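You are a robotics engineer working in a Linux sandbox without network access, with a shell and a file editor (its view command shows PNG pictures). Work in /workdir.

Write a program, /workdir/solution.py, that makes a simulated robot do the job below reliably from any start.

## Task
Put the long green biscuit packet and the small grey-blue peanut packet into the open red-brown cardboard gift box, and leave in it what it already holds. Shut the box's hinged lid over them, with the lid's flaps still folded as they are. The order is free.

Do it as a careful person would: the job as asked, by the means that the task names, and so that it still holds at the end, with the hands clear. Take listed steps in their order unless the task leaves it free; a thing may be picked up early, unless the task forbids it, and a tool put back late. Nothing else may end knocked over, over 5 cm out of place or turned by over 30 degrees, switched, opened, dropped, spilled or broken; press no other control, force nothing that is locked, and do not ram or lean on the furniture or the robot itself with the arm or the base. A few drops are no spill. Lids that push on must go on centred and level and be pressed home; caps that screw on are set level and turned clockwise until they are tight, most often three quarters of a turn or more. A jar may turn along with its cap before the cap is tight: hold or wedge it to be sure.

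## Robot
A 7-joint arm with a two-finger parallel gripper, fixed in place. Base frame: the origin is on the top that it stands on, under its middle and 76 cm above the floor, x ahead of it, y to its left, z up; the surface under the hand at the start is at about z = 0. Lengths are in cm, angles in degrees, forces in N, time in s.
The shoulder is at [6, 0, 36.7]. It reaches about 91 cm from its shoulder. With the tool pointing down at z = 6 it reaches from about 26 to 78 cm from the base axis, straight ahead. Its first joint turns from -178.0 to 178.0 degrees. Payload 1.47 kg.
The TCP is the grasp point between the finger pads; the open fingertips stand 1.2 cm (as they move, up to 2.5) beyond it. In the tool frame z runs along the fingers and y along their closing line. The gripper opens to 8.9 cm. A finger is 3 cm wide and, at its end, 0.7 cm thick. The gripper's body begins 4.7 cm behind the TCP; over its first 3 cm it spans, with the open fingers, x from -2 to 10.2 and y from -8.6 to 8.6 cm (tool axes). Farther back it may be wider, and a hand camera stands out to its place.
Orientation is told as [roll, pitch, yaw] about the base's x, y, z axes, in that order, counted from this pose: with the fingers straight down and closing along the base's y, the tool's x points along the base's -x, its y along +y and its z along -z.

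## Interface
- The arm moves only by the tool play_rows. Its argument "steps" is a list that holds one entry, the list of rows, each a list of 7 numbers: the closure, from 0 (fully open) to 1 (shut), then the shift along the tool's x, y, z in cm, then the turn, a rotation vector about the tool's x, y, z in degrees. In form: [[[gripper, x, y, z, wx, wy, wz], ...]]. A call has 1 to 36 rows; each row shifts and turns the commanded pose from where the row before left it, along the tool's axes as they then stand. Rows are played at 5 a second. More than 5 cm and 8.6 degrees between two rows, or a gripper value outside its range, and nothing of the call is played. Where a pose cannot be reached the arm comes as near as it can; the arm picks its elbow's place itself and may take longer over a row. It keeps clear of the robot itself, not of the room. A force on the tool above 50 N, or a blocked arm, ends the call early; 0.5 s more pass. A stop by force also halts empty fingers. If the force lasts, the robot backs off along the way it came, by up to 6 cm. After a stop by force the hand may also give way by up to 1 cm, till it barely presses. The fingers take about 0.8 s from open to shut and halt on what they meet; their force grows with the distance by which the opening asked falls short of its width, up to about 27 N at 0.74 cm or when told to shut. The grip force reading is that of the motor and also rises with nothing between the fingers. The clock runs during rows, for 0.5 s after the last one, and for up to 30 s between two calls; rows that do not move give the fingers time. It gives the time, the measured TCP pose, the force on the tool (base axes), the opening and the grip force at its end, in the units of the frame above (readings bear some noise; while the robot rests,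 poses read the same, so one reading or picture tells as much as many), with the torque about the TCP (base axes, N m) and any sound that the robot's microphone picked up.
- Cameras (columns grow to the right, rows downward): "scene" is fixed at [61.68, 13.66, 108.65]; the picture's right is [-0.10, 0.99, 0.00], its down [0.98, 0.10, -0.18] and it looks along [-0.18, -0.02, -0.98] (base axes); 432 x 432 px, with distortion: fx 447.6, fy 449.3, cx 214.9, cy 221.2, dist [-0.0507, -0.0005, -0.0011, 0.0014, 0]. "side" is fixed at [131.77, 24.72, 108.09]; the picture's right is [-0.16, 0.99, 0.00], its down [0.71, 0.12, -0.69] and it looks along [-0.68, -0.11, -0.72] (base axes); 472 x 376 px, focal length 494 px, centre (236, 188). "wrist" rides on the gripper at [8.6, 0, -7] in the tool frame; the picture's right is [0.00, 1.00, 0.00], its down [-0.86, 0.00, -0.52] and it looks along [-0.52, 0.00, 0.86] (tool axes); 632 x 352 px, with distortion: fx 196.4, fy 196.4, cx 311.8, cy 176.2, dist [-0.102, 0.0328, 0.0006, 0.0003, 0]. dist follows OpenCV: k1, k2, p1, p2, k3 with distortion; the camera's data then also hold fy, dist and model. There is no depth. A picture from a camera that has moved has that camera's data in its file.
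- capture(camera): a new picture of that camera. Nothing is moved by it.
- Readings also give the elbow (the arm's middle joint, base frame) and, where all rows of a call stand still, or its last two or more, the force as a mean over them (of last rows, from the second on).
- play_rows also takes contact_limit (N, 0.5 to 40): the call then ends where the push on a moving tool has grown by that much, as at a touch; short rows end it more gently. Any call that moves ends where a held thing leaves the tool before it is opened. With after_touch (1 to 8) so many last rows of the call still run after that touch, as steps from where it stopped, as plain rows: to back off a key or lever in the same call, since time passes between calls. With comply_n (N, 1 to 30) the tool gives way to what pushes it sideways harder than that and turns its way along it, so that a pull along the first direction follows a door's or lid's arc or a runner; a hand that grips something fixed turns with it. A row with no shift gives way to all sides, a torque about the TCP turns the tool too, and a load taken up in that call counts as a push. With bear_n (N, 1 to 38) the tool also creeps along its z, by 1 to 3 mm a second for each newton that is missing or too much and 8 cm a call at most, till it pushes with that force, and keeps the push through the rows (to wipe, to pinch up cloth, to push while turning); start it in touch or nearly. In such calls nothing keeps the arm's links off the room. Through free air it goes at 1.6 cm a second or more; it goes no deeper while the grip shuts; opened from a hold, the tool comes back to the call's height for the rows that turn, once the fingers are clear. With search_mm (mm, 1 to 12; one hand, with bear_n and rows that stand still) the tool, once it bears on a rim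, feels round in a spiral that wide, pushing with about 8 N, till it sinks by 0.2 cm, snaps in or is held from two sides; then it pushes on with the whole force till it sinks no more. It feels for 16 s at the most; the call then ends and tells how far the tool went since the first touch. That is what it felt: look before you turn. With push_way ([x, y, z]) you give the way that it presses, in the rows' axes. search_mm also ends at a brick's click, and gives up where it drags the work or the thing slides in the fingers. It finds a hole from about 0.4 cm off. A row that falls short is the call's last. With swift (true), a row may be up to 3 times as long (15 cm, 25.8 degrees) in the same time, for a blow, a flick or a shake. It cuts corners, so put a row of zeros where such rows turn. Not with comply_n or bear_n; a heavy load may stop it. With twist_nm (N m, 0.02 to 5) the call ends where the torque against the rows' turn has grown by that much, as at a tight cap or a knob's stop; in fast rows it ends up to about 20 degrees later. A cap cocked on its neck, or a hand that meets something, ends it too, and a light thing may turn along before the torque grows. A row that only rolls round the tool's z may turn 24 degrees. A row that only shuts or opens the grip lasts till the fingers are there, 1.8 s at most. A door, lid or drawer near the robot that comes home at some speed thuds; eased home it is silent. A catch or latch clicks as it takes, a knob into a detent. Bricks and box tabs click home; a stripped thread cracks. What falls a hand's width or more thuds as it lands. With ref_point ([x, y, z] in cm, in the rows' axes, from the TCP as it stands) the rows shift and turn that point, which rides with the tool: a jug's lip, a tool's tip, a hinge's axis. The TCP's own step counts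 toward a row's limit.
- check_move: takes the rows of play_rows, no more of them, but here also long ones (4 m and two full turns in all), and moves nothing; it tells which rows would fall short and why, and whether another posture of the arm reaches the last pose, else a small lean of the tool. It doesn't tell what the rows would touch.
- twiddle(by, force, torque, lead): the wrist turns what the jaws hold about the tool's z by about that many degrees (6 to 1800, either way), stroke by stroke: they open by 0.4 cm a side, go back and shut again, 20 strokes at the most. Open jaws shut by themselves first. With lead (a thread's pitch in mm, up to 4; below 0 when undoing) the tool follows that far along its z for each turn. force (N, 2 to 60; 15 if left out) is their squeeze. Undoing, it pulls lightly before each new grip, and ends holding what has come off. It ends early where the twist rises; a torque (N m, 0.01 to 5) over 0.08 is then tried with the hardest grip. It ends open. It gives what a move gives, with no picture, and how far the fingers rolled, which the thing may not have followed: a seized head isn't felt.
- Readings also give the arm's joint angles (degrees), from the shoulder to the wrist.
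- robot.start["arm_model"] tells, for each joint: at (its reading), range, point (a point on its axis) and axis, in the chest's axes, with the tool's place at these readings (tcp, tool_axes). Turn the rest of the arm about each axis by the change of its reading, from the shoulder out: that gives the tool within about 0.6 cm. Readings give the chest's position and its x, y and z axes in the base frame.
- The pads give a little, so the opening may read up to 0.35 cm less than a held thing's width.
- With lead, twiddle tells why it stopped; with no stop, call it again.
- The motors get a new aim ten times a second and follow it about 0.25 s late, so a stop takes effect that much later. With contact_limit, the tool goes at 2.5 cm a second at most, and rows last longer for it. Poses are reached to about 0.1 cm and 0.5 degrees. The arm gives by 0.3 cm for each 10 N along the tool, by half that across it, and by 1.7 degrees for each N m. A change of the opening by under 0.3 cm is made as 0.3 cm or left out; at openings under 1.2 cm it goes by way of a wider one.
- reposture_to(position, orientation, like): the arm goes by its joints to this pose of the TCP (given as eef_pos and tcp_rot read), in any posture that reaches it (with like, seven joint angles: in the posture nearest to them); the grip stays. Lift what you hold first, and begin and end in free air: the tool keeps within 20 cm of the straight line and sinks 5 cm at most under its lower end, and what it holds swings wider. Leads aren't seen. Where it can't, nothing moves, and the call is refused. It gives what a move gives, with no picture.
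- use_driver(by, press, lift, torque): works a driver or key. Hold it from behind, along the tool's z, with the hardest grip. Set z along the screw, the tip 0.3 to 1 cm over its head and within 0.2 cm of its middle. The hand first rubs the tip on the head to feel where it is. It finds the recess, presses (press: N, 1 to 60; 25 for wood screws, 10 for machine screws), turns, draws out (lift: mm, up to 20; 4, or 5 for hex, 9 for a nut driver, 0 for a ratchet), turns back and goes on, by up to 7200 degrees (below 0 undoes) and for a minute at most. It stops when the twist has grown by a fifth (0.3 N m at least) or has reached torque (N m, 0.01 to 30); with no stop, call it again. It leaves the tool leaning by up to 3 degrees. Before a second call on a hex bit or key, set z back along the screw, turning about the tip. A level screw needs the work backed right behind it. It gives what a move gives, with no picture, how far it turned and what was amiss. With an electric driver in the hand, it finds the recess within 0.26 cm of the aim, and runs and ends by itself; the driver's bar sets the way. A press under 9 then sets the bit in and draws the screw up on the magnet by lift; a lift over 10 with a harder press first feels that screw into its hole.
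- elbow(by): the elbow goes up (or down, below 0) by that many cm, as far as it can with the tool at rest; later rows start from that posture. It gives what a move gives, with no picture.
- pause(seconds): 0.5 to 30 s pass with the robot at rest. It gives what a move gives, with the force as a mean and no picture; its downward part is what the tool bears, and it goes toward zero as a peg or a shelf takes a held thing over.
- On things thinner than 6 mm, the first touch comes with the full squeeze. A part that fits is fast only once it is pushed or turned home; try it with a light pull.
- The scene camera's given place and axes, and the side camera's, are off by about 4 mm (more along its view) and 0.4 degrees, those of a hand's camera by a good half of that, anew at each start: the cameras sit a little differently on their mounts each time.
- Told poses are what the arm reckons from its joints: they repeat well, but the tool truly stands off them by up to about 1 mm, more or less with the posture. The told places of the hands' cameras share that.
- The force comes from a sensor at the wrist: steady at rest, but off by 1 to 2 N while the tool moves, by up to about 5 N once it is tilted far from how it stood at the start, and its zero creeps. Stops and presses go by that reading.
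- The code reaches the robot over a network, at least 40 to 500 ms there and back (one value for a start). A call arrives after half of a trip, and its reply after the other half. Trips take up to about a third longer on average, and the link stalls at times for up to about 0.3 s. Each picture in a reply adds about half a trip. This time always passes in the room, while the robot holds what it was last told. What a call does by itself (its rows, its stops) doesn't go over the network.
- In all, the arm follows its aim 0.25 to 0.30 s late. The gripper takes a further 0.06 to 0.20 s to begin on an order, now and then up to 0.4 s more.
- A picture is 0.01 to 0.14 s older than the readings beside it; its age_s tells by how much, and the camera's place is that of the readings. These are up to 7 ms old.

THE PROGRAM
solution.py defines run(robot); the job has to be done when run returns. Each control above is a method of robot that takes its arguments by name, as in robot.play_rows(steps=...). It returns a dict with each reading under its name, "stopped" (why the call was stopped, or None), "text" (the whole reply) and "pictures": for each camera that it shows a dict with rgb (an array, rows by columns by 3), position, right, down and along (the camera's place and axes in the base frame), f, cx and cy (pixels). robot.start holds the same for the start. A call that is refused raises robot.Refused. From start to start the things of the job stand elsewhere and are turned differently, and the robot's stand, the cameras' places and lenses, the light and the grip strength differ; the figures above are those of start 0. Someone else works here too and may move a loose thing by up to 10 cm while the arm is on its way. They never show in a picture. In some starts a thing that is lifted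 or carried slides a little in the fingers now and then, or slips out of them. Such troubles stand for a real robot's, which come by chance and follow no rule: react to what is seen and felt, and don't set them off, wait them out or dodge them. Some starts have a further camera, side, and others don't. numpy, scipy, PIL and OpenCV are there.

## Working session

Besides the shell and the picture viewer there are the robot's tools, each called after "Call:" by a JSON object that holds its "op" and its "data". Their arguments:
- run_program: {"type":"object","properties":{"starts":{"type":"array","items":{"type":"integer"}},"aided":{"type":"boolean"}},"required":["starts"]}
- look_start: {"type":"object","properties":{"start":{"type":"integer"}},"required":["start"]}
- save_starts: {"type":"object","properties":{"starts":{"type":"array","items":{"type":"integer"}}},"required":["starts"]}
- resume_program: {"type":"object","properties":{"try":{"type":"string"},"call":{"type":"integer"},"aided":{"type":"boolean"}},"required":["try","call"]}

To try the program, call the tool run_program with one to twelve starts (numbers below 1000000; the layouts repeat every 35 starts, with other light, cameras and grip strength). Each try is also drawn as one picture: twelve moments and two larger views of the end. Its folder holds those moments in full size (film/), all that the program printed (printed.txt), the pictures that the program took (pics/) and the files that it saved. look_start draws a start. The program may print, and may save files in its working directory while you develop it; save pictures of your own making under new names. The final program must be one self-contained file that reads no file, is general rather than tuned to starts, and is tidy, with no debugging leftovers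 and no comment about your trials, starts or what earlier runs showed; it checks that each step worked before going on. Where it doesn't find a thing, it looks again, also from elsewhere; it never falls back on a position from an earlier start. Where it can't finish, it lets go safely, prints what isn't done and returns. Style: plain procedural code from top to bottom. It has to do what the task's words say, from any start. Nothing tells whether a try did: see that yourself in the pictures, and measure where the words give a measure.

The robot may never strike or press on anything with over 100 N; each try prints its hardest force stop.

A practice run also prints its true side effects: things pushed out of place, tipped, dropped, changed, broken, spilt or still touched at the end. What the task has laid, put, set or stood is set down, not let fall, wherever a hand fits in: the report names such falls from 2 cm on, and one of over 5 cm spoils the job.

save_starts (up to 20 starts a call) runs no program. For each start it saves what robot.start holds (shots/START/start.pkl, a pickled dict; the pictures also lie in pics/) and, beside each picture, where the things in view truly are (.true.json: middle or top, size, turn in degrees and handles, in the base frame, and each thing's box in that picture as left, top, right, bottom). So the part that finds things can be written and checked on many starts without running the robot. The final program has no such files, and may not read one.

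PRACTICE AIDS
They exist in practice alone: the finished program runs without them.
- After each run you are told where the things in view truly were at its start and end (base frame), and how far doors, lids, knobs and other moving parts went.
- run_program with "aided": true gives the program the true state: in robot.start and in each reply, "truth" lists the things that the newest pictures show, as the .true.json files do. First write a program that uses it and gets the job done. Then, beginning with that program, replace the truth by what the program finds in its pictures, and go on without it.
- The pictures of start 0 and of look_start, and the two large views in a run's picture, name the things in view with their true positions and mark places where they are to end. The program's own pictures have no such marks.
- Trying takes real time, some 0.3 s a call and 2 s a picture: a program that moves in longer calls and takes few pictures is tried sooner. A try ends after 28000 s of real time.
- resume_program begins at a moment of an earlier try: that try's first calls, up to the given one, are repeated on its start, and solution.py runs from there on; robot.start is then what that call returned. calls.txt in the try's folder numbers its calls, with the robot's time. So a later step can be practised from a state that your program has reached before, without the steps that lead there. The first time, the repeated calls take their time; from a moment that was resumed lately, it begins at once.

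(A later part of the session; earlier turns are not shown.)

```bash
cd /workdir/dev; cat p1_model.py; cat build.sh; cat debug.py
```

```text
"""Packs a biscuit packet and a peanut packet into a gift box and shuts its lid.

Lengths are in cm and angles in degrees. A pose of the tool is (position, rotation matrix).
The box's frame has x along its length, y toward the hinge and z up; a box is (x, y, yaw, lid),
where lid is the angle by which the lid stands open.
"""
import itertools

import cv2
import numpy as np
from scipy import ndimage, optimize
from scipy.spatial.transform import Rotation

UP = np.array([0.0, 0.0, 1.0])
TOOL_DOWN = np.diag([-1.0, 1.0, -1.0])
CAMERA = np.array([8.6, 0.0, -7.0])
FULL_GAP, APPROACH, RELEASE, CLEAR_OF_PACKET = 8.88, 1.7, 0.6, 5.0
CRUISE, STEREO_BASE, LID_CLEAR, STRAIN_LIMIT = 28.0, 5.0, 1.5, 25.0
JOINT_LOW = np.array([-165.0, -110.0, -40.0, 34.0, -105.0, -88.0, -168.0])
JOINT_HIGH = np.array([165.0, 112.0, 40.0, 172.0, 105.0, 170.0, 168.0])
# Balls that cover the arm: a joint, the way from it along its axis and along the next joint's, and the radius.
ARM_BALLS = [(2, -22, 0, 9.0), (2, -10, 0, 7.0), (3, 1, 0, 7.0), (3, -8, 0, 6.0), (3, -8, 8, 7.0), (4, -25, 0, 6.0),
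             (4, -18, 0, 5.0), (4, -13, -4, 4.5), (4, -8, -7, 4.3), (4, -3, -8, 4.3), (4, 0, -7, 4.9),
             (4, 0, -2, 4.9), (4, 0, 2, 4.9), (6, -11, 0, 5.0)]

BOX_X, BOX_Y, BOX_TOP = 9.0, 6.85, 6.3
LID_LENGTH, LID_OPEN = 13.5, 100.0
PAPER_EDGE, PAPER_TOP, WAFER_EDGE, WAFER_TOP = 0.6, 1.7, -3.9, 3.2
PACKET_FACE = 1.3
PACKET_GRID = np.array([(x, y, 0.0) for x in (-0.5, 0.0, 0.5) for y in (-0.5, -0.25, 0.0, 0.25, 0.5)])
MIDDLE, CORNERS = 7, [0, 4, 10, 14]
PLACE_HEADINGS = (-90.0, 90.0, 0.0, 180.0)
CLOTH = (4.3, -0.14, 0.2)

# size: width and length; hold: the opening that carries it without crushing it;
# redness: the most red over green (as a logarithm) that its ground shows; print: (shape, x, y, half width, half height, colour) in the packet's frame.
PACKETS = {
    "biscuit packet": dict(size=(5.6, 11.2), hold=3.2, redness=-0.2, ground=(56, 128, 96), print=[
        ("bar", 0.0, 3.3, 2.1, 0.6, (165, 200, 180)), ("bar", 0.0, 1.9, 2.1, 0.25, (150, 175, 90)),
        ("disc", -0.75, -0.2, 1.4, 1.45, (240, 195, 85)), ("disc", 0.6, -1.65, 1.4, 1.45, (240, 195, 85)),
        ("bar", 0.0, -3.7, 2.1, 0.3, (170, 175, 155))]),
    "peanut packet": dict(size=(6.6, 9.2), hold=3.4, redness=0.07, ground=(112, 128, 152), print=[
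        ("disc", 0.0, 1.05, 2.35, 2.45, (240, 228, 200)), ("bar", 0.0, -2.55, 3.1, 0.95, (210, 192, 160)),
        ("disc", -0.65, 0.7, 0.95, 0.9, (220, 172, 100)), ("disc", 0.65, 1.55, 0.95, 0.9, (220, 172, 100))]),
}


# ---------------------------------------------------------------- geometry

def turn(axes, angles):
    return Rotation.from_euler(axes, angles, degrees=True).as_matrix()


def unit(v):
    return v / np.linalg.norm(v, axis=-1, keepdims=True)


def wrap(angle, period=360.0):
    return (angle + period / 2) % period - period / 2


def bearing_of(point):
    """The direction of a point as seen from the robot's column."""
    return np.degrees(np.arctan2(point[1], point[0] - 6.0))


def ahead(bearing, distance):
    """The point of the table at that direction and distance from the robot's column."""
    return from_frame((6.0, 0.0, bearing), [distance, 0.0, 0.0])


def combos(*values):
    return np.array(list(itertools.product(*values)), float)


def tool_rotation(heading, pitch=0.0, roll=0.0):
    """The tool with its camera toward heading; pitch raises the camera's side, roll one finger."""
    angles = np.stack(np.broadcast_arrays(heading + 180.0, pitch, roll), -1)
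    return turn("ZYX", angles) @ TOOL_DOWN


def from_frame(frame, points):
    """Base coordinates of points given in an upright frame (x, y, yaw, ...)."""
    return np.asarray(points, float) @ turn("z", frame[2]).T + [frame[0], frame[1], 0.0]


def to_frame(frame, points):
    return (np.asarray(points, float) - [frame[0], frame[1], 0.0]) @ turn("z", frame[2])


def block_points(low, high, step):
    return combos(*[np.linspace(a, b, int((b - a) / step) + 2) for a, b in zip(low, high)])


def search(cost, ranges, count=300):
    """The values within the ranges that cost least, and their cost, by a narrowing random search."""
    random, (low, high) = np.random.default_rng(0), np.array(ranges, float).T
    values = random.uniform(low, high, (2 * count, len(low)))
    for spread in 0.2 * 0.72 ** np.arange(13):
        costs = cost(values)
        best = values[np.argsort(costs)[:count // 15]]
        parents, a, b = best[random.integers(len(best), size=(3, count))]
        noise = spread * (high - low) * random.normal(size=parents.shape) * (random.random(parents.shape) < 0.4)
        values = np.clip(np.vstack([best, parents + 0.5 * (a - b) + noise]), low, high)
    return best[0], costs.min()


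def distance_field(points, low, high, step):
    low = np.array(low, float)
    free = np.ones(((high - low) / step).astype(int) + 1, bool)
    cells = np.rint((points - low) / step).astype(int)
    free[tuple(cells[((cells >= 0) & (cells < free.shape)).all(1)].T)] = False
    return (ndimage.distance_transform_edt(free) * step).astype(np.float32), low, step


def distance_at(field, points):
    grid, low, step = field
    cells = ((points - low) / step).astype(np.float32)
    inside = np.clip(cells, 0, np.float32(grid.shape) - 1)
    beyond = np.einsum("...k,...k", cells - inside, cells - inside) * step ** 2
    return np.sqrt(grid[tuple(np.moveaxis((inside + 0.5).astype(np.int32), -1, 0))] ** 2 + beyond)


# ---------------------------------------------------------------- the arm and the hand

def arm_chain(start):
    model, chest = start["arm_model"], np.array(start["chest position"], float)
    return dict(at=np.array(model["at"]), point=np.array(model["point"]) + chest,
                axis=unit(np.array(model["axis"], float)), tcp=np.array(model["tcp"]) + chest,
                tool=Rotation.from_matrix(np.array(model["tool_axes"]).T).as_matrix())


def forward(arm, joints):
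    """Tool positions and rotations, joint points and joint axes for rows of joint angles."""
    rot, shift = np.tile(np.eye(3), (len(joints), 1, 1)), np.zeros((len(joints), 3))
    points, axes = [], []
    for point, axis, angle in zip(arm["point"], arm["axis"], np.radians(joints - arm["at"]).T):
        points.append(rot @ point + shift)
        axes.append(rot @ axis)
        cross, angle = np.cross(np.eye(3), axis), angle[:, None, None]
        rot = rot @ (np.eye(3) + np.sin(angle) * cross + (1 - np.cos(angle)) * (cross @ cross))
        shift = points[-1] - rot @ point
    return rot @ arm["tcp"] + shift, rot @ arm["tool"], np.stack(points, 1), np.stack(axes, 1)


def inverse(arm, positions, rotations, joints=None):
    """Elbow-up joint angles for many poses, and by how much each misses its pose."""
    if joints is None:
        wrist = positions - 24.7 * rotations[:, :, 2] - arm["point"][0]
        bearing = np.degrees(np.arctan2(wrist[:, 1], wrist[:, 0]))
        camera = np.degrees(np.arctan2(-rotations[:, 0, 1], rotations[:, 1, 1])) + 180.0
        reach = np.clip((np.hypot(wrist[:, 0], wrist[:, 1]) - 25.0) / 45.0, 0, 1)
        zero = np.zeros(len(wrist))
        joints = np.stack([bearing, 60 * reach - 5, zero, 160 - 100 * reach, zero, 25 + 35 * reach,
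                           wrap(bearing - camera)], 1)
    joints = np.clip(joints, JOINT_LOW, JOINT_HIGH)
    miss, busy = np.full(len(joints), 9.0), np.arange(len(joints))
    for _ in range(30):
        tcp, rot, points, axes = forward(arm, joints[busy])
        twist = Rotation.from_matrix(rotations[busy] @ rot.transpose(0, 2, 1)).as_rotvec()
        error = np.hstack([positions[busy] - tcp, 25.0 * twist])
        miss[busy] = np.linalg.norm(error, axis=1)
        jacobian = np.concatenate([np.cross(axes, tcp[:, None] - points), 25.0 * axes], 2)
        room = np.minimum(joints[busy] - JOINT_LOW, JOINT_HIGH - joints[busy])
        ease = np.clip(room / 15.0, 0.03, 1.0)[:, :, None] * jacobian
        pull = np.linalg.solve(jacobian.transpose(0, 2, 1) @ ease + 2.0 * np.eye(6), error[:, :, None])
        step = np.degrees(ease @ pull)[:, :, 0]
        step /= np.maximum(1.0, np.abs(step).max(1, keepdims=True) / 20.0)
        joints[busy] = np.clip(joints[busy] + step, JOINT_LOW, JOINT_HIGH)
        busy = busy[miss[busy] > 0.05]
        if not len(busy):
            break
    return joints, miss


def link_balls(arm, joints):
    """Centres and radii of balls that cover the upper arm, the elbow, the bowed forearm and the wrist."""
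    points, axes = forward(arm, joints)[2:]
    centres = [points[:, k] + along * axes[:, k] + across * axes[:, (k + 1) % 7] for k, along, across, _ in ARM_BALLS]
    return np.stack(centres, 1), np.array(ARM_BALLS)[:, 3]


def finger_swing(gap):
    return np.arcsin((gap / 2 - 0.9) / 5.5)


def fingertip(gap):
    """How far the fingertips stand beyond the TCP at an opening."""
    return 5.5 * np.cos(finger_swing(gap)) - 2.98


def hand_balls(gap):
    """Centres (tool frame) and radii of balls that cover the hand at an opening."""
    swing, tip, side = finger_swing(gap), fingertip(gap), gap / 2
    pivot = np.array([side + 2.6, tip - 6.1])
    knuckle = np.array([3.5, -9.1]) + 5.35 * np.array([np.sin(swing + 0.41), np.cos(swing + 0.41)])
    half = [(x, side + radius, tip - back, radius) for x in (-1.1, 0.0, 1.1)
            for back, radius in ((0.38, 0.38), (1.2, 0.45), (2.1, 0.55), (3.0, 0.55), (3.8, 0.6))]
    half += [(x, pivot[0] - d, pivot[1] + d, 0.68) for x in (-0.8, 0.8) for d in (0.0, 0.75, 1.5)]
    half += [(0.0, *(pivot + share * (knuckle - pivot)), 0.6) for share in (0.5, 1.0)]
    half += [(0.0, *(knuckle + share * ([3.5, -9.1] - knuckle)), 0.7) for share in (0.25, 0.5)]
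    half += [(x, y, -5.7, 1.1) for x in (-1.2, 1.2) for y in (1.2, 3.8)]
    half += [(0.0, 2.6, -7.3, 2.6), (0.0, 2.1, -10.2, 3.0), (0.0, 1.2, -13.0, 3.5), (0.0, 1.3, -16.3, 4.1)]
    balls = half + [(x, -y, z, radius) for x, y, z, radius in half]
    balls += [(9.1, 0, -7.5, 1.9), (7.0, 0, -9.2, 0.9), (5.2, 0, -10.4, 0.9), (-4.0, 0, -8.8, 2.0),
              (-4.0, 0, -10.3, 2.0), (0, 0, -20.5, 4.5), (0, 0, -25.0, 5.0)]
    balls = np.array(balls)
    return balls[:, :3], balls[:, 3]


def placed(points, positions, rotations):
    """Points of the tool frame at many poses: an array of poses by points by 3."""
    return points @ rotations.transpose(0, 2, 1) + positions[..., None, :]


def stand_distance(points):
    """Distance to the robot's raised base plate and to its column; below zero inside them."""
    beyond = np.abs(points - [0.6, 4.3, 0.0]) - [13.8, 17.4, 10.0]
    plate = np.linalg.norm(np.maximum(beyond, 0.0), axis=-1) + np.minimum(beyond.max(-1), 0.0)
    column = np.hypot(np.hypot(points[..., 0] - 6.0, points[..., 1]), np.maximum(points[..., 2] - 38.0, 0)) - 7.5
    return np.minimum(plate, column)


# ---------------------------------------------------------------- the box

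def lid_axes(lid):
    """The direction from the hinge to the lid's free edge and the lid's outward normal."""
    angle = np.radians(lid)
    return np.array([0.0, -np.cos(angle), np.sin(angle)]), np.array([0.0, np.sin(angle), np.cos(angle)])


def box_panels(lid):
    """The card's panels in the box's frame, as four corners each, counterclockwise from outside."""
    x, y, top = BOX_X, BOX_Y, BOX_TOP
    along, out = lid_axes(lid)

    def on_lid(corners):
        return [[a, y, top] + b * along - depth * out for a, b, depth in corners]

    wing = [(12.0, 0.0), (9.0, 4.3), (4.5, 4.6), (0.8, 0.0)]
    end = LID_LENGTH
    return np.array([
        [(-x, -y, 0), (x, -y, 0), (x, -y, top), (-x, -y, top)],
        [(x, y, 0), (-x, y, 0), (-x, y, top), (x, y, top)],
        [(-x, y, 0), (-x, -y, 0), (-x, -y, top), (-x, y, top)],
        [(x, -y, 0), (x, y, 0), (x - 0.1, y, top), (x - 0.1, -y, top)],
        [(x + 0.1, -y, 0), (x + 0.1, y, 0), (x + 0.75, y, top), (x + 0.75, -y, top)],
        on_lid([(-8.8, end, 0), (8.8, end, 0), (8.8, 0, 0), (-8.8, 0, 0)]),
        on_lid([(-8.4, end - 0.5, 2.4), (8.4, end - 0.5, 2.4), (8.8, end, 0), (-8.8, end, 0)]),
        on_lid([(8.7, b, depth) for b, depth in wing]),
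        on_lid([(-8.7, b, depth) for b, depth in wing[::-1]])], float)


def panel_points(panels, step):
    """Points spread over panels, with their outward normals scaled to the area each stands for."""
    points, areas = [], []
    for a, b, c, d in panels:
        counts = [int(np.ceil(max(np.linalg.norm(e), np.linalg.norm(f)) / step))
                  for e, f in ((b - a, c - d), (d - a, c - b))]
        u, v = combos(*[(np.arange(n) + 0.5) / n for n in counts]).T[:, :, None]
        points.append((1 - v) * (a + u * (b - a)) + v * (d + u * (c - d)))
        areas.append(np.cross((1 - v) * (b - a) + v * (c - d), (1 - u) * (d - a) + u * (c - b)) / len(u))
    return np.vstack(points), np.vstack(areas)


def hidden_by(panels, points, eye):
    """Which points have a panel between them and the eye."""
    hidden, sight = np.zeros(len(points), bool), eye - points
    for panel in panels:
        normal = np.cross(panel[2] - panel[0], panel[3] - panel[1])
        share = (panel[0] - points) @ normal / (sight @ normal + 1e-9)
        meet = points + share[:, None] * sight
        inward = np.cross(normal, np.roll(panel, -1, 0) - panel)
        hidden |= (share > 1e-3) & (share < 1) & (meet @ inward.T > (panel * inward).sum(1)).all(1)
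    return hidden

#!/bin/sh
cd /workdir/dev; cat p1_* p2_* p3_* p4_* > ../solution.py
[ "$1" = final ] || cat debug.py >> ../solution.py
python3 -m pyflakes ../solution.py 2>/dev/null || python3 -c "compile(open('../solution.py').read(),'s','exec')"


# ---- dev only
import time as _time
_T0 = _time.process_time()
np.set_printoptions(precision=2, suppress=True, linewidth=200)
_clock = [0]
_count = itertools.count()
_LOG = open("log.txt", "w")
def _say(*a):
    print(*a, file=_LOG, flush=True)
def _fmt(x):
    if isinstance(x, dict): return "{}"
    if isinstance(x, np.ndarray): return str(x.round(2)).replace("\n", "") if x.size <= 12 and x.shape != (3, 3) else f"<{len(x)}>"
    if isinstance(x, (list, tuple)): return "(" + " ".join(_fmt(y) for y in x[:4]) + ")"
    if isinstance(x, (float, np.floating)): return f"{x:.2f}"
    return "" if callable(x) else str(x)
def _trace(name):
    f = globals()[name]
    def g(*a, **k):
        t = _time.process_time(); r = f(*a, **k)
        _say(f"{name} {_fmt([x for x in a if not isinstance(x, (dict, list))])} -> {_fmt(r)} [{_time.process_time() - t:.1f}]")
        return r
    globals()[name] = g
for _n in "find_boxes find_packets fit_packet fit_lid fit_box_and_lid mount_error plan_transfer plan_drag plan_place plan_lid in_reach box_moved right_colour packet_in_box inspect_box lay_in_box lies_at".split(): _trace(_n)
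_fit_box = fit_box
def fit_box(views, box, steps=None):
    if steps: return _fit_box(views, box, steps)
    r = _fit_box(views, box); a, t = card_agreement(card_sights(views, box, .35), box[None]); _say("fit_box", len(views), _fmt(r), f"before {a[0]:.0f}/{t[0]:.0f} after {r[1] * max(t[0], 120):.0f}"); return r
_box_moved = box_moved
def box_moved(job):
    global look
    _look = look; keep = []
    def look(*a, **k):
        keep.append(_look(*a, **k)); return keep[-1]
    r = _box_moved(job); look = _look
    for v in keep: np.savez_compressed(f"boxcheck_{int(_clock[0])}.npz", card=(v["card"] * 255).astype("u1"), lens=v["lens"], eye=v["eye"], axes=v["axes"], box=job["box"], held=job["held"] is not None)
    return r
_reposture = reposture
def reposture(job, pose):
    r = _reposture(job, pose)
    if not r: print("reposture refused", _clock[0], _fmt(pose[0]))
    return r
_follow = follow_held
def follow_held(a, b, held):
    h, q = _follow(a, b, held); _say("held", _fmt(h[7] - held[7]), f"swing {(h[9] - h[5] - held[9] + held[5])[2]:.1f} q {q:.2f}"); return h, q
_still = still_held
def still_held(job, *most):
    r = _still(job, *most)
    if not r: print("not held", _clock[0])
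    return r
_locate_box = locate_box
def locate_box(job):
    if job["box"] is not None: print("box again", _clock[0])
    return _locate_box(job)
_drag = drag_clear
def drag_clear(job, name, packet, view, awkward):
    _say("awkward", _fmt(awkward)); r = _drag(job, name, packet, view, awkward); print("drag", name, job["reply"]["time_s"], r); return r
_arrived = arrived
def arrived(job, reply, pose):
    ok = _arrived(job, reply, pose); _clock[0] = reply["time_s"]
    _say("   ", reply["time_s"], "at", reply["eef_pos"], reply["tcp_rot"], "gap", reply["finger_gap"], "F", reply["wrist_force"], "J", [round(j) for j in reply["joint angles"]], "" if ok else f"FAILED {_fmt(pose[0])} {reply['stopped']}")
    if not ok and not (job["gap"] == 0 and len(job["packed"]) == 2): print("failed move", reply["time_s"], str(reply["stopped"])[:70])
    return ok
_update_room = update_room
def update_room(job):
    _update_room(job); np.save("things.npy", job["things"].astype("f2"))
_run = run
def run(robot):
    capture = robot.capture; last = [None]; _seen = {}; _names = [n for n in ("",)]
    def traced(camera):
        reply = capture(camera=camera)
        for t in reply.get("truth", []):
            c = t.get("centre") or t.get("middle")
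            if c and "packet" not in t["name"] and "box " not in t["name"] and _names.count(t["name"]) < 2:
                if t["name"] in _seen and np.linalg.norm(np.subtract(c, _seen[t["name"]])) > 1.0: print("MOVED", t["name"], _seen[t["name"]], c, _clock[0])
                _seen[t["name"]] = c
        o = [f"{t['name'][:4]} {t['centre']} {t.get('yaw')} t{t.get('tilt')} {t.get('foot_top_z')}" for t in reply.get("truth", []) if t["name"] in ("biscuit packet", "peanut packet", "gift box")][:3]
        _say("  pic", camera, "#%d" % next(_count), *([] if o == last[0] else o)); last[0] = o
        return reply
    robot.capture = traced
    _run(robot); print("cpu", round(_time.process_time() - _T0))
```

```bash
cd /workdir/dev; cat p2_vision.py
```

```text
# ---------------------------------------------------------------- pictures

def colour_features(rgb):
    """Log brightness, log red over green and log blue over green."""
    log = np.log(rgb.astype(np.float32) + 4.0)
    return np.stack([log.mean(-1), log[..., 0] - log[..., 1], log[..., 2] - log[..., 1]], -1)


def ramp(value, zero, one):
    return np.clip((value - zero) / (one - zero), 0.0, 1.0)


def make_view(picture, centres, radii, on_hand):
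    """A picture without distortion and colour cast; the balls that cover the robot are masked out."""
    height, width = picture["rgb"].shape[:2]
    lens = np.array([[picture["f"], 0, picture["cx"]], [0, picture.get("fy", picture["f"]), picture["cy"]], [0, 0, 1]])
    maps = cv2.initUndistortRectifyMap(lens, np.array(picture.get("dist", [0.0] * 5), float), None, lens,
                                       (width, height), cv2.CV_32FC1)
    rgb = cv2.remap(np.ascontiguousarray(picture["rgb"]), *maps, cv2.INTER_LINEAR).astype(np.float32)
    view = dict(lens=lens, eye=np.array(picture["position"], float),
                axes=np.array([picture["right"], picture["down"], picture["along"]], float))
    valid = (maps[0] > 1) & (maps[0] < width - 2) & (maps[1] > 1) & (maps[1] < height - 2)
    if on_hand:
        valid[int(picture["cy"] + 0.69 * picture["f"]):] = False
    rays = unit(pixel_rays(view, np.stack(np.meshgrid(np.arange(width), np.arange(height)), -1))).astype(np.float32)
    for offset, radius in zip((centres - view["eye"]).astype(np.float32), radii):
        if np.linalg.norm(offset) > radius + 2.5:
            valid &= rays @ offset < np.sqrt(offset @ offset - radius ** 2)
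    soft = colour_features(cv2.GaussianBlur(rgb, (0, 0), 5))
    cloth, cast = valid & (soft[..., 2] - soft[..., 1] > 0.12) & (soft[..., 0] < 5.0), 0.0
    for _ in range(3):
        if cloth.mean() > 0.02:
            cast = np.median(soft[cloth], 0) - np.float32(CLOTH)
        bright, red, blue = np.moveaxis(soft - cast, -1, 0)
        cloth = valid & (blue - red > 0.18) & (blue > 0.09) & (bright < 5.0)
    colour = colour_features(cv2.GaussianBlur(rgb, (0, 0), 0.6)) - cast
    hue = np.degrees(np.arctan2(colour[..., 2], colour[..., 1]))
    strong = ramp(np.hypot(colour[..., 1], colour[..., 2]), 0.08, 0.22)
    red = strong * ramp(hue, -49, -37) * ramp(hue, 6, -4) * ramp(colour[..., 1], 1.1, 0.85)
    tan = strong * ramp(hue, -37, -49) * ramp(hue, -88, -76)
    view.update(valid=valid.astype(np.float32), colour=colour, cloth=cloth.astype(np.float32),
                card=np.stack([red * valid, tan * valid, valid], -1).astype(np.float32))
    return view


def pixel_rays(view, pixels):
    lens = view["lens"]
    flat = (pixels - lens[:2, 2]) / lens.diagonal()[:2]
    return flat @ view["axes"][:2] + view["axes"][2]


def pixels_of(view, points):
    seen = (points - view["eye"]) @ (view["lens"] @ view["axes"]).T
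    return np.where(seen[..., 2:] > 1.0, seen[..., :2] / np.maximum(seen[..., 2:], 1.0), -9.0).astype(np.float32)


def on_level(view, pixels, z):
    rays = pixel_rays(view, pixels)
    return view["eye"] + rays * ((z - view["eye"][2]) / rays[..., 2])[..., None]


def sample(view, layer, points):
    """A layer of a view at a two-dimensional array of points; zero outside the picture."""
    return cv2.remap(view[layer], pixels_of(view, points), None, cv2.INTER_LINEAR)


def level_grid(centre, half, step):
    span = np.arange(-half, half + step / 2, step)
    return np.stack([*np.meshgrid(span, span), np.zeros((len(span), len(span)))], -1) + centre


def corrected(view, error):
    """A view of the hand's camera with the error of its mount (shift, then turn) taken out."""
    return dict(view, eye=view["eye"] + error[:3] @ view["axes"],
                axes=Rotation.from_rotvec(error[3:], degrees=True).as_matrix() @ view["axes"])


def mount_error(views, centre):
    """The error of the hand camera's mount that makes the table cloth agree between its views."""
    grid, pairs = level_grid([centre[0], centre[1], 0.0], 36.0, 0.18), []
    flat = [np.clip(sample(view, "colour", grid)[..., 0] * 70 - 170, 0, 255).astype(np.uint8) for view in views]
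    for i, j in itertools.combinations(range(len(views)), 2):
        shared = (sample(views[i], "cloth", grid) * sample(views[j], "cloth", grid) > 0.9).astype(np.uint8)
        first = cv2.goodFeaturesToTrack(flat[i], 300, 0.02, 10, mask=cv2.erode(shared, np.ones((21, 21))))
        if first is None:
            continue
        second, found, _ = cv2.calcOpticalFlowPyrLK(flat[i], flat[j], first, None, winSize=(25, 25), maxLevel=1)
        good = (found[:, 0] == 1) & (np.linalg.norm(second - first, axis=2)[:, 0] < 10)
        spots = [grid[0, 0] + 0.18 * np.c_[cells[good, 0], np.zeros(good.sum())] for cells in (first, second)]
        pairs.append((views[i], pixels_of(views[i], spots[0]), views[j], pixels_of(views[j], spots[1])))
    if sum(len(pair[1]) for pair in pairs) < 30:
        return np.zeros(6)

    def mismatch(error):
        gaps = [on_level(corrected(a, error), pa, 0.0) - on_level(corrected(b, error), pb, 0.0) for a, pa, b, pb in pairs]
        return np.r_[np.vstack(gaps)[:, :2].ravel(), 0.3 * error]

    return optimize.least_squares(mismatch, np.zeros(6), loss="soft_l1", f_scale=0.08).x


def raised_points(first, second):
    """Points that stand above the table, from two views of the hand's camera taken side by side."""
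    def local(image):
        return cv2.blur(image, (9, 9))

    height, width = first["valid"].shape
    pixels = np.stack(np.meshgrid(np.arange(0, width, 2), np.arange(0, height, 2)), -1)
    here, valid = first["colour"][::2, ::2, 0].copy(), first["valid"][::2, ::2].copy()
    spread = local(here * here) - local(here) ** 2
    levels = np.r_[-76.0, -20.0, -0.7, 0.0, 0.7, 1.5, np.arange(2.5, 19.0, 0.75)]
    matches = []
    for z in levels:
        points = on_level(first, pixels, z)
        there = sample(second, "colour", points)[..., 0]
        match = (local(here * there) - local(here) * local(there)) / np.sqrt(
            (spread + 5e-4) * (local(there * there) - local(there) ** 2 + 5e-4))
        matches.append(np.where(local(valid * sample(second, "valid", points)) > 0.99, match, np.nan))
    matches = np.array(matches)
    low = np.nan_to_num(matches[levels < 2], nan=1.0).max(0)
    matches = np.nan_to_num(matches, nan=-1.0)
    z = levels[matches.argmax(0)].astype(np.float32)
    sure = (matches.max(0) > np.maximum(0.8, low + 0.2)) & (pixel_rays(first, pixels)[..., 2] < -0.3)
    sure &= (ndimage.maximum_filter(z, 3) - ndimage.minimum_filter(z, 3)) < 2.0
    sure = ndimage.binary_opening(sure, np.ones((3, 3)))
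    return on_level(first, pixels[sure], z[sure])


# ---------------------------------------------------------------- finding the box

def card_sights(views, box, step):
    """For each view: the points of the card that it sees, their areas, and which show the red outside."""
    panels, sights = box_panels(box[3]), []
    points, areas = panel_points(panels, step)
    for view in views:
        eye = to_frame(box, view["eye"])
        facing = (areas * unit(eye - points)).sum(1)
        lit = (points[:, 2] > WAFER_TOP + 0.5) & (points[:, 0] < BOX_X + 0.05)
        seen = ~hidden_by(panels, points, eye) & ((facing > 0) | lit)
        sights.append((view, points[seen], np.abs(facing[seen]), facing[seen] > 0))
    return sights


def card_agreement(sights, boxes):
    """For each box: the area with the expected colour less that without, and the area in view."""
    rotations, origins = turn("z", boxes[:, 2:3]), boxes[:, :3] * [1, 1, 0]
    score, total = np.zeros(len(boxes)), np.zeros(len(boxes))
    for view, points, areas, outside in sights:
        red, tan, valid = np.moveaxis(sample(view, "card", placed(points, origins, rotations)), -1, 0)
        weights = areas * np.where(outside, 1.0, 0.4)
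        score += (np.where(outside, 2 * red - 0.5 * tan, 2 * tan - 0.5 * red) - valid) @ weights
        total += valid @ weights
    return score, total


def fit_box(views, box, steps=(1.2, 0.6, 0.3, 0.15, 0.07)):
    """The box that fits the views best near a guess, and how well it fits (up to 1)."""
    box, moves = np.array(box, float), combos([0, -1, 1], [0, -1, 1], [0, -5, 5], [0])
    for step in steps:
        sights = card_sights(views, box, max(0.35, step))
        for _ in range(8):
            score, total = card_agreement(sights, box + step * moves)
            best = score.argmax()
            box += step * moves[best]
            if best == 0:
                break
    return box, score[best] / max(total[best], 120.0)


def fit_box_and_lid(views, guess):
    """The same, but with the lid at another angle if that fits clearly better."""
    box, fit = fit_box(views, guess)
    if fit > 0.86:
        return box, fit
    others = [fit_box(views, np.r_[box[:3], lid], (1.2, 0.6, 0.3, 0.15)) for lid in np.arange(40.0, 125.0, 4.0)]
    other = max(others, key=lambda other: other[1])
    return other if other[1] > fit + 0.1 else (box, fit)


def fit_lid(views, box, angles):
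    """The box with that one of the lid angles which fits the views best."""
    boxes = [np.r_[box[:3], angle] for angle in angles]
    return max(boxes, key=lambda b: card_agreement(card_sights(views, b, 0.35), b[None])[0][0])


def find_boxes(views, lid):
    """Places where the views may show the box, the likeliest first, each with its fit."""
    guesses, shifts = [], combos([-4.5, -1.5, 1.5, 4.5], [-4.5, -1.5, 1.5, 4.5], [0], [0])
    for x, y in combos(np.arange(-30, 100, 12), np.arange(-96, 97, 12)):
        around = block_points([x - 13, y - 13, 2], [x + 13, y + 13, 20], 2.5)[None]
        if not 18 < np.hypot(x - 6, y) < 98 or sum(sample(v, "card", around)[..., 0].mean() for v in views) < 0.04:
            continue
        for yaw in range(0, 360, 20):
            boxes = np.array([x, y, yaw, lid]) + shifts
            score = card_agreement(card_sights(views, np.array([x, y, yaw, lid]), 2.5), boxes)[0]
            guesses.append((score.max(), boxes[score.argmax()]))
    guesses.sort(key=lambda guess: -guess[0])
    fits = [fit_box(views, box, (1.6, 0.8, 0.4)) for _, box in guesses[:12]]
    return sorted(fits, key=lambda fit: -fit[1])


# ---------------------------------------------------------------- finding a packet

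def packet_pattern(name, yaw, step, rim):
    """A drawing of a packet on the cloth seen from above, and the part that counts: up to rim beyond its edge."""
    packet = PACKETS[name]
    x, y, _ = np.moveaxis(level_grid([0, 0, 0], step * np.ceil(7.2 / step), step) @ turn("z", yaw), -1, 0)
    edge = np.maximum(np.abs(x) - packet["size"][0] / 2 + 0.2, np.abs(y) - packet["size"][1] / 2 + 0.1)
    layers = [(edge, packet["ground"])]
    for shape, cx, cy, rx, ry, colour in packet["print"]:
        bar = np.maximum(np.abs(x - cx) - rx, np.abs(y - cy) - ry)
        layers.append((bar if shape == "bar" else (np.hypot((x - cx) / rx, (y - cy) / ry) - 1) * rx, colour))
    rgb = np.zeros(x.shape + (3,)) + [62, 72, 89]
    for outside, colour in layers:
        rgb += ramp(outside, 0.25, -0.25)[..., None] * (colour - rgb)
    return colour_features(rgb), (edge < rim).astype(np.float32)


def packet_likeness(view, name, grid, step, yaws, rim=1.0):
    """How like the packet each place of a level grid looks (up to 1), for each of the yaws."""
    def summed(image, kernel):
        return cv2.filter2D(image, -1, kernel, borderType=cv2.BORDER_CONSTANT)

    weights, cloth = np.float32([0.4, 1.0, 1.0]), np.float32(CLOTH)
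    seen = (sample(view, "colour", grid) - cloth) * weights * (sample(view, "valid", grid) > 0.9)[..., None]
    seen = cv2.GaussianBlur(seen, (0, 0), 0.25 / step)
    layers, power, maps = cv2.split(seen), (seen ** 2).sum(-1), []
    for yaw in yaws:
        pattern, part = packet_pattern(name, yaw, step, rim)
        part /= part.sum()
        pattern = (pattern - cloth) * weights
        mean = (pattern * part[..., None]).sum((0, 1))
        pattern -= mean
        means = [summed(layer, part) for layer in layers]
        shared = sum(summed(layer, pattern[..., k] * part) for k, layer in enumerate(layers))
        spread = summed(power, part) - sum(m * m for m in means) + ((pattern ** 2).sum(-1) * part).sum()
        tint = (means[1] - mean[1]) ** 2 + (means[2] - mean[2]) ** 2
        maps.append(2 * shared / (spread + tint))
    return np.array(maps)


def find_packets(views, name):
    """Places (x, y, yaw, z) where the views may show the packet, the likeliest first."""
    step, yaws = 0.6, np.arange(0, 360, 20)
    grid = level_grid([10.0, 0.0, 1.3], 93.0, step)[:, 80:]
    maps = np.sort([ndimage.maximum_filter(packet_likeness(view, name, grid, step, yaws), (1, 3, 3))
                    * (0.7 + 0.3 * ramp(cv2.blur(sample(view, "cloth", grid), (31, 31)), 0.1, 0.45))
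                    for view in views], 0)
    likeness = 0.7 * maps[-1] + 0.3 * np.maximum(maps[-2:][0], 0)
    best = likeness.max(0) * (np.hypot(grid[..., 0] - 6, grid[..., 1]) < 96)
    found = []
    for _ in range(4):
        cell = np.unravel_index(best.argmax(), best.shape)
        found.append((np.array([*grid[cell][:2], yaws[likeness[(slice(None), *cell)].argmax()], 1.3]), best[cell]))
        best[np.linalg.norm(grid - grid[cell], axis=-1) < 6] = 0
    return found


def right_colour(view, name, packet):
    """Whether the packet's ground has the colour asked for: others of its make differ only in that."""
    ends = combos(np.linspace(-0.38, 0.38, 9), [-0.45, -0.42, 0.42, 0.45], [1]) * [*PACKETS[name]["size"], packet[3]]
    return np.median(sample(view, "colour", from_frame(packet, ends)[None])[0, :, 1]) < PACKETS[name]["redness"]


def fit_packet(views, name, centre, radius, heights, rim=1.0, yaws=np.arange(0, 360, 10)):
    """The packet (x, y, yaw, z) that fits close views best around a place, and its likeness."""
    def best_fit(middle, half, step, yaws, z):
        grid = level_grid([middle[0], middle[1], z], half + 7.5, step)
        likeness = np.mean([packet_likeness(view, name, grid, step, yaws, rim) for view in views], 0)
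        likeness *= np.linalg.norm(grid[..., :2] - middle[:2], axis=-1) <= half
        k, *cell = np.unravel_index(likeness.argmax(), likeness.shape)
        return np.array([*grid[tuple(cell)][:2], yaws[k], z]), likeness.max()

    rough = max((best_fit(centre, radius, 0.4, yaws, z) for z in heights), key=lambda fit: fit[1])[0]
    return best_fit(rough, 1.0, 0.15, rough[2] + np.arange(-10, 11, 2), rough[3])


def follow_held(first, now, held):
    """The points of a held packet after it has slid and swung in the fingers between two views
    (all in the tool's frame), and how well its print then agrees between the two (up to 1)."""
    def detail(view):
        colour = cv2.GaussianBlur(view["colour"], (0, 0), 2.0)
        colour -= cv2.GaussianBlur(colour, (0, 0), 14.0)
        return dict(view, colour=np.tanh(colour * np.float32([1.0, 6.0, 6.0])))

    def moved(points, values):
        return placed(points - held[MIDDLE], held[MIDDLE] + values[:, :3], turn("y", values[:, 3:]))

    def cost(values):
        after = sample(now, "colour", moved(face, values)).reshape(len(values), -1)
        match = after @ unit(before) / (np.linalg.norm(after, axis=1) + 0.1)
        return ((values / [10, 6, 8, 150]) ** 2).sum(1) - match

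    first, now = detail(first), detail(now)
    across, along = held[12] - held[2], held[9] - held[5]
    spots = combos(np.linspace(-0.25, 0.25, 15), np.linspace(-0.22, 0.35, 29))
    face = spots @ [across, along * np.sign(along[0])] + held[MIDDLE] - np.outer(1.2 - 4.3 * spots[:, 1] ** 2, UP)
    face = face[sample(first, "valid", face[None])[0] > 0.9]
    before = sample(first, "colour", face[None]).ravel()
    values, least = search(cost, [(-2.5, 2.5), (-0.8, 0.8), (-0.8, 1.6), (-30, 30)], 250)
    return moved(held, values[None])[0], -least
```

```bash
cd /workdir/dev; cat p3_plan.py; cat ed.py; cat trouble.py mktrouble.py; cat lg.sh
```

```text
# ---------------------------------------------------------------- planning
# A plan is the set of values with the least strain; one with more than STRAIN_LIMIT is not carried out.

def strain(value, fine, limit):
    """Zero while the value is fine, one at its limit, and steeply more beyond."""
    excess = np.maximum((value - fine) / (limit - fine), 0.0)
    return excess ** 2 + 20.0 * np.maximum(excess - 1.0, 0.0)


def box_field(lid):
    paper = block_points([-8.6, -6.5, 0.5], [PAPER_EDGE, 6.5, PAPER_TOP], 0.2)
    wafer = block_points([-8.6, -6.5, PAPER_TOP], [WAFER_EDGE, 6.5, WAFER_TOP], 0.2)
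    card = panel_points(box_panels(lid), 0.15)[0]
    return distance_field(np.vstack([card, paper, wafer]), [-15, -13, 0], [16, 21, 26], 0.2)


def room_field(points):
    columns = np.vstack([points * [1, 1, share] for share in np.linspace(0.1, 1, 10)] + [[[6, 0, 0]]])
    return distance_field(columns, [-40, -105, 0], [110, 105, 36], 1.0)


def free_room(job, points):
    """The distance of points to the box and to the other things that have been seen."""
    if job["box"] is None:
        return points[..., 2]
    return np.minimum(distance_at(job["card"], to_frame(job["box"], points)), distance_at(job["room"], points))


def shifted(positions, way, shares):
    """Positions, one for each plan, shifted by several shares of a way: an array of shares by plans by 3."""
    return positions + np.reshape(shares, (-1, 1, 1)) * way


def crowding(job, path, rotations, gap, room_to_box):
    """The strain of paths on which the hand comes near other things, the robot's stand or the box."""
    centres, radii = hand_balls(gap)
    centres = placed(centres, path, rotations)
    total = strain((distance_at(job["room"], centres) - radii).min((0, 2)), 3.0, 0.8)
    total += 2.0 * strain((stand_distance(centres) - radii).min((0, 2)), 2.2, 0.2)
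    if room_to_box:
        to_box = (distance_at(job["card"], to_frame(job["box"], centres)) - radii).min((0, 2))
        total += strain(to_box, room_to_box, 0.2 * room_to_box)
    return total


def posture_strain(job, *path):
    """The strain of the arm's postures along a path of poses, each given for many plans at once."""
    joints, worst = None, 0.0
    for positions, rotations in path:
        joints, miss = inverse(job["arm"], positions, rotations, joints)
        room = np.minimum(joints - JOINT_LOW, JOINT_HIGH - joints).min(1)
        bends = 0.3 * (strain(room, 10.0, 0.0) + strain(joints[:, 1], -30.0, -70.0)
                       + strain(np.abs(joints[:, 2]), 10.0, 80.0) + ramp(joints[:, 5], 25.0, 5.0))
        links, radii = link_balls(job["arm"], joints)
        low = strain((links[..., 2] - radii).min(1), 16.0, 8.0) + strain((free_room(job, links) - radii).min(1), 6.0, 2.0)
        worst = np.maximum(worst, strain(np.minimum(miss, 0.9 + 0.1 * miss), 0.05, 0.4) + bends + low)
    return worst


def lean_of(rotations):
    return np.degrees(np.arccos(np.clip(-rotations[:, 2, 2], -1, 1)))


def at_cruise(positions):
    return positions * [1, 1, 0] + CRUISE * UP


def plan_look(job, target, heading, spread, slant=0.0):
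    """A pose at cruising height from which the hand's camera sees a target, heading about as given and
    looking back at about that slant. With a packet in the fingers, the target is kept to one side of it."""
    best_sight = unit(np.array([-0.4, 0.0 if job["held"] is None else 0.75, 1.0]))
    best_line = turn("yz", [slant, heading]) @ UP

    def poses(values):
        return at_cruise(values[:, :3]), tool_rotation(*values[:, 2:].T)

    def cost(values):
        positions, rotations = poses(values)
        line = unit(positions + rotations @ CAMERA - target)
        sight = -(line[:, None] @ rotations)[:, 0]
        aside = np.degrees(np.arccos(np.c_[sight[:, 0], np.abs(sight[:, 1]), sight[:, 2]] @ best_sight))
        passed = target + np.arange(5.0, 21.0, 2.0)[:, None, None] * line / line[:, 2:]
        blocked = ramp(np.minimum(free_room(job, passed), stand_distance(passed)), 6.0, 0.0).max(0)
        sideways = STEREO_BASE * rotations[:, :, 1] * [1, 1, 0]
        return (strain(aside, 0.0, 30.0) + strain(np.degrees(np.arccos(line @ best_line)), 0.0, 40.0)
                + strain(lean_of(rotations), 0.0, 70.0) + 0.3 * ((values[:, 2] - heading) / spread) ** 2
                + strain(stand_distance(positions), 16.0, 10.0) + (0.0 if slant else 2.0 * blocked)
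                + posture_strain(job, (positions, rotations), (positions + sideways, rotations)))

    ranges = [(target[0] - 32, target[0] + 32), (target[1] - 32, target[1] + 32),
              (heading - spread, heading + spread), (-25, 35), (-20, 20)]
    positions, rotations = poses(search(cost, ranges, 150)[0][None])
    return positions[0], rotations[0]


def astride(packet, rotations, gap):
    """The tool's positions with the fingers at an opening astride a packet, their tips just clear of what it
    lies on. Pitched fingers hold by their lower corners, so these are brought toward the packet's middle."""
    positions = ([packet[0], packet[1], 0.0] - (fingertip(gap) - 0.7) * rotations[:, :, 2]
                 + 2.0 * rotations[:, 2, :1] * rotations[:, :, 0])
    positions[:, 2] = packet[3] - PACKET_FACE + 0.2 + np.abs(rotations[:, 2]) @ [1.5, gap / 2 + 0.7, fingertip(gap)]
    return positions


def grasp_poses(name, packet, values):
    """For rows of (turn from the packet's length, pitch, roll, slant of the way out): the tool's
    rotation, its position once it holds the packet, and the shift to cruising height."""
    rotations = tool_rotation(packet[2] + 90.0 + values[:, 0], values[:, 1], values[:, 2])
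    positions = astride(packet, rotations, PACKETS[name]["hold"])
    way = UP - values[:, 3:] * rotations[:, :, 2] * [1, 1, 0]
    return rotations, positions, way * (CRUISE - positions[:, 2:])


def held_points(name, packet, values, rotations, positions):
    """A grid of points in the packet's middle plane, in the tool's frame once it is grasped."""
    grid = PACKET_GRID * [*PACKETS[name]["size"], 0]
    middle = np.tile([packet[0], packet[1], packet[3] - PACKET_FACE + 1.0], (len(values), 1))
    return (placed(grid, middle, turn("z", packet[2] + values[:, :1])) - positions[:, None]) @ rotations


def grasp_strain(job, name, packet, values, shift=0.0):
    """The strain of grasps of a packet, as it lies or after it has been shifted."""
    rotations, positions, way = grasp_poses(name, packet, values)
    gap = PACKETS[name]["size"][0] + APPROACH
    lowest = astride(packet, rotations, gap) + shift
    crowd = crowding(job, shifted(lowest, way, np.linspace(0.0, 0.7, 9)), rotations, gap, 2.0)
    outline = from_frame(packet, PACKET_GRID * [*PACKETS[name]["size"], 0])
    lifted = outline[:, None, None] + shift + np.array([0.35, 0.5, 0.65])[:, None, None] * way
    crowd += strain(distance_at(job["card"], to_frame(job["box"], lifted)).min((0, 1)), 2.5, 0.5)
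    for position, rotation in job["failed"]:
        apart = np.degrees(Rotation.from_matrix(rotation.T @ rotations).magnitude())
        crowd += 3.0 * ramp(np.linalg.norm(positions + shift - position, axis=1), 4.0, 2.0) * ramp(apart, 25.0, 10.0)
    return (crowd + posture_strain(job, (positions + shift + way, rotations), (lowest, rotations))
            + strain(np.abs(wrap(values[:, 0], 180.0)), 0.0, 15.0) + strain(values[:, 1], 0.0, 28.0)
            + strain(values[:, 1], 0.0, -25.0) + strain(np.abs(values[:, 2]), 0.0, 6.0) + 0.2 * values[:, 3] ** 2)


def place_poses(job, held, values):
    """For rows of (the packet's middle, heading, pitch, roll) in the box's frame: the tool's poses."""
    rotations = tool_rotation(job["box"][2] + values[:, 3], values[:, 4], values[:, 5])
    return from_frame(job["box"], values[:, :3]) - (rotations @ held[:, MIDDLE, :, None])[..., 0], rotations


def support_height(job, points):
    """The height of what lies in the box under points of its frame."""
    height = 0.1 + 1.4 * ramp(points[..., 0], PAPER_EDGE + 0.5, PAPER_EDGE - 1.0)
    height += 1.7 * ramp(points[..., 0], WAFER_EDGE + 0.5, WAFER_EDGE - 0.5)
    for name, packet in job["packed"].items():
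        edge = (np.abs(to_frame(packet, points)[..., :2]) - np.array(PACKETS[name]["size"]) / 2).max(-1)
        height = np.maximum(height, (packet[3] + 0.8) * ramp(edge, 0.5, -0.5))
    return height


def place_strain(job, name, held, values):
    positions, rotations = place_poses(job, held, values)
    points = to_frame(job["box"], placed(held, positions, rotations))
    under = support_height(job, points)
    free = points[..., 2] - under - np.prod(1.0 - 1.6 * PACKET_GRID ** 2, 1)
    fall = points[:, MIDDLE, 2] - 1.0 - under.mean(1)
    spokes = points[:, CORNERS] - points[:, MIDDLE, None]
    tilt = np.degrees(np.arccos(np.minimum(np.abs(unit(np.cross(spokes[:, 0], spokes[:, 1]))[:, 2]), 1.0)))
    corners = values[:, None, :2] + unit(spokes[..., :2]) * np.linalg.norm(spokes, axis=-1, keepdims=True)
    home, front = (2.0, 5.9) if job["packed"] else (4.0, BOX_Y)
    margin = np.minimum(([8.5, BOX_Y] - corners).min((1, 2)), (corners + [7.5, front]).min((1, 2)))
    hold, release = PACKETS[name]["hold"], PACKETS[name]["size"][0] + RELEASE
    crowd = np.max([crowding(job, shifted(positions, UP, np.linspace(0.0, CLEAR_OF_PACKET, 4)), rotations, release, 0.95),
                    crowding(job, shifted(positions, UP, [0.0, 2.0]), rotations, hold, 0.95),
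                    crowding(job, shifted(positions, UP, np.arange(4.0, 17.0, 1.5)), rotations, hold, 1.4)], 0)
    return (crowd + posture_strain(job, (positions, rotations), (at_cruise(positions), rotations))
            + strain(margin, 1.3, 0.2) + strain(free.min(1), 0.1, -0.7) + 2.0 * strain(fall, 0.0, 3.0)
            + strain(tilt, 0.0, 42.0) + strain(lean_of(rotations), 0.0, 70.0)
            + 0.1 * (values[:, 0] - home) ** 2 + 0.8 * under.mean(1))


def place_ranges(heading):
    return [(-2.0, 5.5), (-2.0, 2.0), (1.0, 7.0), (heading - 50.0, heading + 50.0), (-40.0, 45.0), (-35.0, 35.0)]


def least_strain(cost, choices, enough):
    """The best plan over several sets of ranges; the later ones are searched only while none is good enough."""
    plans = []
    for ranges in choices:
        if len(plans) < 2 or min(plan[1] for plan in plans) > enough:
            plans.append(search(cost, ranges))
    return min(plans, key=lambda plan: plan[1])


def plan_transfer(job, name, packet):
    """The values of the grasp that, with the best way of laying the packet in the box, strains least."""
    def cost(values):
        grasps = values[:, :4]
        held = held_points(name, packet, grasps, *grasp_poses(name, packet, grasps)[:2])
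        return grasp_strain(job, name, packet, grasps) + place_strain(job, name, held, values[:, 4:])

    return least_strain(cost, [[(flip - 18, flip + 18), (-36, 40), (-9, 9), (0, 1)] + place_ranges(heading)
                               for heading, flip in combos(PLACE_HEADINGS, [0, 180])], 3.0)


def plan_place(job, name, held):
    """The values of the best way to lay the held packet in the box, and their strain."""
    return least_strain(lambda values: place_strain(job, name, held[None], values), map(place_ranges, PLACE_HEADINGS), 0.0)


def plan_drag(job, name, packet, views):
    """The path on which the shut fingers, pressed on a packet, draw it over the cloth to where it is
    easier to grasp; the strain of that path, and the strain of the grasp afterwards."""
    outline = from_frame(packet, PACKET_GRID * [*PACKETS[name]["size"], 0])

    def path(values):
        rotations = tool_rotation(*values[:, 2:5].T)
        first = astride(packet, rotations, 0.0) + 0.25 * UP - rotations[:, :, 2] * [0.7, 0.7, 0]
        last = first + values[:, :3] * [1, 1, 0]
        back = rotations[:, :, 2] / rotations[:, 2:, 2]
        return [(positions, rotations) for positions in (
            first + back * (CRUISE - first[:, 2:]), first + 8.0 * back, first + 3.0 * back, first, last, at_cruise(last))]

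    def afterwards(values):
        grasps = np.c_[180.0 * values[:, 5].round(), values[:, 6], np.zeros((len(values), 2))]
        return grasp_strain(job, name, packet, grasps, values[:, :3] * [0.85, 0.85, 0])

    def cost(values):
        poses = path(values)
        (top, rotations), (first, _), (last, _) = poses[0], poses[3], poses[4]
        swept = np.vstack([shifted(first, top - first, np.linspace(0.1, 0.7, 7)),
                           shifted(first, last - first, np.linspace(0.0, 1.0, 8)),
                           shifted(last, UP, np.arange(2.5, 18.0, 2.5))])
        way = (last - first)[:, None]
        passed = outline + np.array([0.3, 0.65, 1.0])[:, None, None, None] * way
        ground = np.hstack([passed[1], passed[2] + 2.5 * unit(way)])
        covered = (np.abs(to_frame(packet, ground)[..., :2]) < np.array(PACKETS[name]["size"]) / 2).all(-1)
        off_cloth = ((1.0 - np.max([sample(view, "cloth", ground) for view in views], 0)) * ~covered).mean(1)
        room = free_room(job, passed).min(2)
        return (crowding(job, swept, rotations, 0.0, 2.0) + posture_strain(job, poses[0], poses[3], poses[4])
                + strain(lean_of(rotations), 0.0, 50.0) + strain(off_cloth, 0.0, 0.08)
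                + strain(room.min(0), 1.5, 0.3) + strain(room[2], 5.0, 1.0)
                + strain(np.linalg.norm(values[:, :2], axis=1), 5.0, 20.0))

    values = search(lambda values: cost(values) + np.minimum(afterwards(values), 30.0),
                    [(-20, 20), (-20, 20), (-180, 180), (-45, 45), (-40, 40), (0, 1), (-36, 40)], 600)[0][None]
    return [(positions[0], rotations[0]) for positions, rotations in path(values)], cost(values)[0], afterwards(values)[0]


def lid_poses(job, values, lid, clear=0.0):
    """For rows of (x, distance from the hinge, heading, pitch, roll): the poses at which the shut fingers
    rest on the lid's outside at an angle, and how near the rest of the hand then comes to the lid."""
    along, out = lid_axes(lid)
    rotations = tool_rotation(*values[:, 2:].T)
    radius = 11.0 + (values[:, 1] - 11.0) * lid / job["box"][3]
    tips = np.outer(values[:, 0], [1, 0, 0]) + [0, BOX_Y, BOX_TOP + 0.1] + np.outer(radius, along)
    positions = tips - fingertip(0.0) * rotations[:, :, 2]
    centres, radii = hand_balls(0.0)
    finger = centres[:, 2] > fingertip(0.0) - 4.0
    balls = placed(centres, positions, rotations) - [0, BOX_Y, BOX_TOP + 0.1]
    beyond, above = np.maximum(balls @ along - LID_LENGTH, 0.0), balls @ out
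    sunk = np.where(finger & (beyond < radii + 0.1), np.sqrt(np.maximum(radii ** 2 - beyond ** 2, 0)) - above, -9).max(1)
    above += sunk[:, None]
    near = (np.hypot(beyond, np.maximum(np.abs(above + 1.3) - 1.3, 0.0)) - radii)[:, ~finger].min(1)
    return from_frame(job["box"], positions + np.outer(sunk + clear, out)), turn("z", job["box"][2]) @ rotations, near


def plan_lid(job):
    """The values of the best way to push the lid shut, and their strain."""
    def cost(values):
        start, rotations, _ = lid_poses(job, values, job["box"][3], LID_CLEAR)
        crowd = crowding(job, shifted(start, UP, np.arange(0.0, 8.0, 1.5)), rotations, 0.0, 1.0)
        path = [(at_cruise(start), rotations), (start, rotations)]
        for lid in job["box"][3] * np.array([1.0, 0.75, 0.5, 0.25, 0.0]):
            positions, _, near = lid_poses(job, values, lid)
            crowd = np.maximum(crowd, strain(near, 1.2, 0.1) + crowding(job, positions[None], rotations, 0.0, None))
        path.append((positions, rotations))
        return (crowd + posture_strain(job, *path) + strain(lean_of(rotations), 0.0, 70.0)
                + strain(np.abs(values[:, 0]), 0.0, 12.0) + strain(np.abs(values[:, 1] - 11.0), 0.0, 4.0)
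                + 0.1 * np.cos(np.radians(values[:, 2])) ** 2)

    return search(cost, [(-6, 6), (9.5, 13.0), (-180, 180), (-60, 60), (-50, 50)])

import re
def sub(f,a,b):
    s=open(f).read(); assert s.count(a)==1,(f,a,s.count(a)); open(f,'w').write(s.replace(a,b))
def func(f,name,new):
    s=open(f).read(); m=re.search(r'^def '+name+r'\(.*?(?=^def |^# ----|\Z)',s,re.S|re.M); assert m,name
    t=s[:m.start()]+(new.strip('\n')+'\n\n\n' if new else '')+s[m.end():]
    open(f,'w').write(t.rstrip('\n')+'\n\n' if f[1]!='4' else t.rstrip('\n')+'\n')


# ---- dev only: simulated troubles, chosen by the layout
_BOXES = __BOXES__
_PLAN = __PLAN__
_state = dict(what=None, done=False)
def _scenario(job, kind, name=None):
    if _state["what"] is None:
        s = min(_BOXES, key=lambda s: np.linalg.norm(wrap(job["box"][:3] - _BOXES[s]) * [1, 1, .2])); _state["what"] = _PLAN.get(s, ("none", None, 0)); print("SCENARIO", _state["what"])
    k, n, arg = _state["what"]
    if k == kind and not _state["done"] and (n is None or n == _state.get("name", "")[:1]):
        _state["done"] = True; print("TROUBLE", kind, _clock[0]); _say("TROUBLE", kind); return arg
    return None
def _loosen(job, gap, rows=1):
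    c0, c1 = 1 - gap / FULL_GAP, 1 - job["gap"] / FULL_GAP
    job["robot"].play_rows(steps=[[[c0] + [0.] * 6] * rows + [[c1] + [0.] * 6] * 2])
_pack = pack
def pack(job, name, earlier):
    _state["name"] = name
    return _pack(job, name, earlier)
_carry = carry_to
def carry_to(job, pose, then):
    a = _scenario(job, "drop")
    if a is not None:
        if a < 1: move(job, [(job["pose"][0] + a * (pose[0] - job["pose"][0]), job["pose"][1])])
        else: _carry(job, pose, then)
        _loosen(job, 8.0, 3)
    a = _scenario(job, "slide")
    if a is not None: _loosen(job, a)
    a = _scenario(job, "box carry")
    if a is not None: job["box"] = job["box"] + a
    return _carry(job, pose, then)
_plan_transfer = plan_transfer
def plan_transfer(job, name, packet):
    a = _scenario(job, "packet")
    if a is not None: packet += a
    a = _scenario(job, "box")
    if a is not None: job["box"] = job["box"] + a
    return _plan_transfer(job, name, packet)
_shut = shut_lid
def shut_lid(job):
    a = _scenario(job, "box lid")
    if a is not None: job["box"] = job["box"] + a
    return _shut(job)
from lib import *
s=open('trouble.py').read().replace('__BOXES__',str({s:truth(s)[0][:3].round(1).tolist() for s in range(35)})).replace('__PLAN__',sys.argv[1])
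open('../solution.py','a').write(s)
#!/bin/sh
# brief log of a try
awk '/ at \[/ && !/FAILED/ {t=$1; next} /^  pic/ {p=$3; next} {print t, p, $0}' /workdir/runs/$1/log.txt | sed 's/ packet//g; s/  */ /g; s/\[ /[/g; s/ \]/]/g; s/ \[[0-9.]*\]$//' | cut -c1-${2:-150}
```

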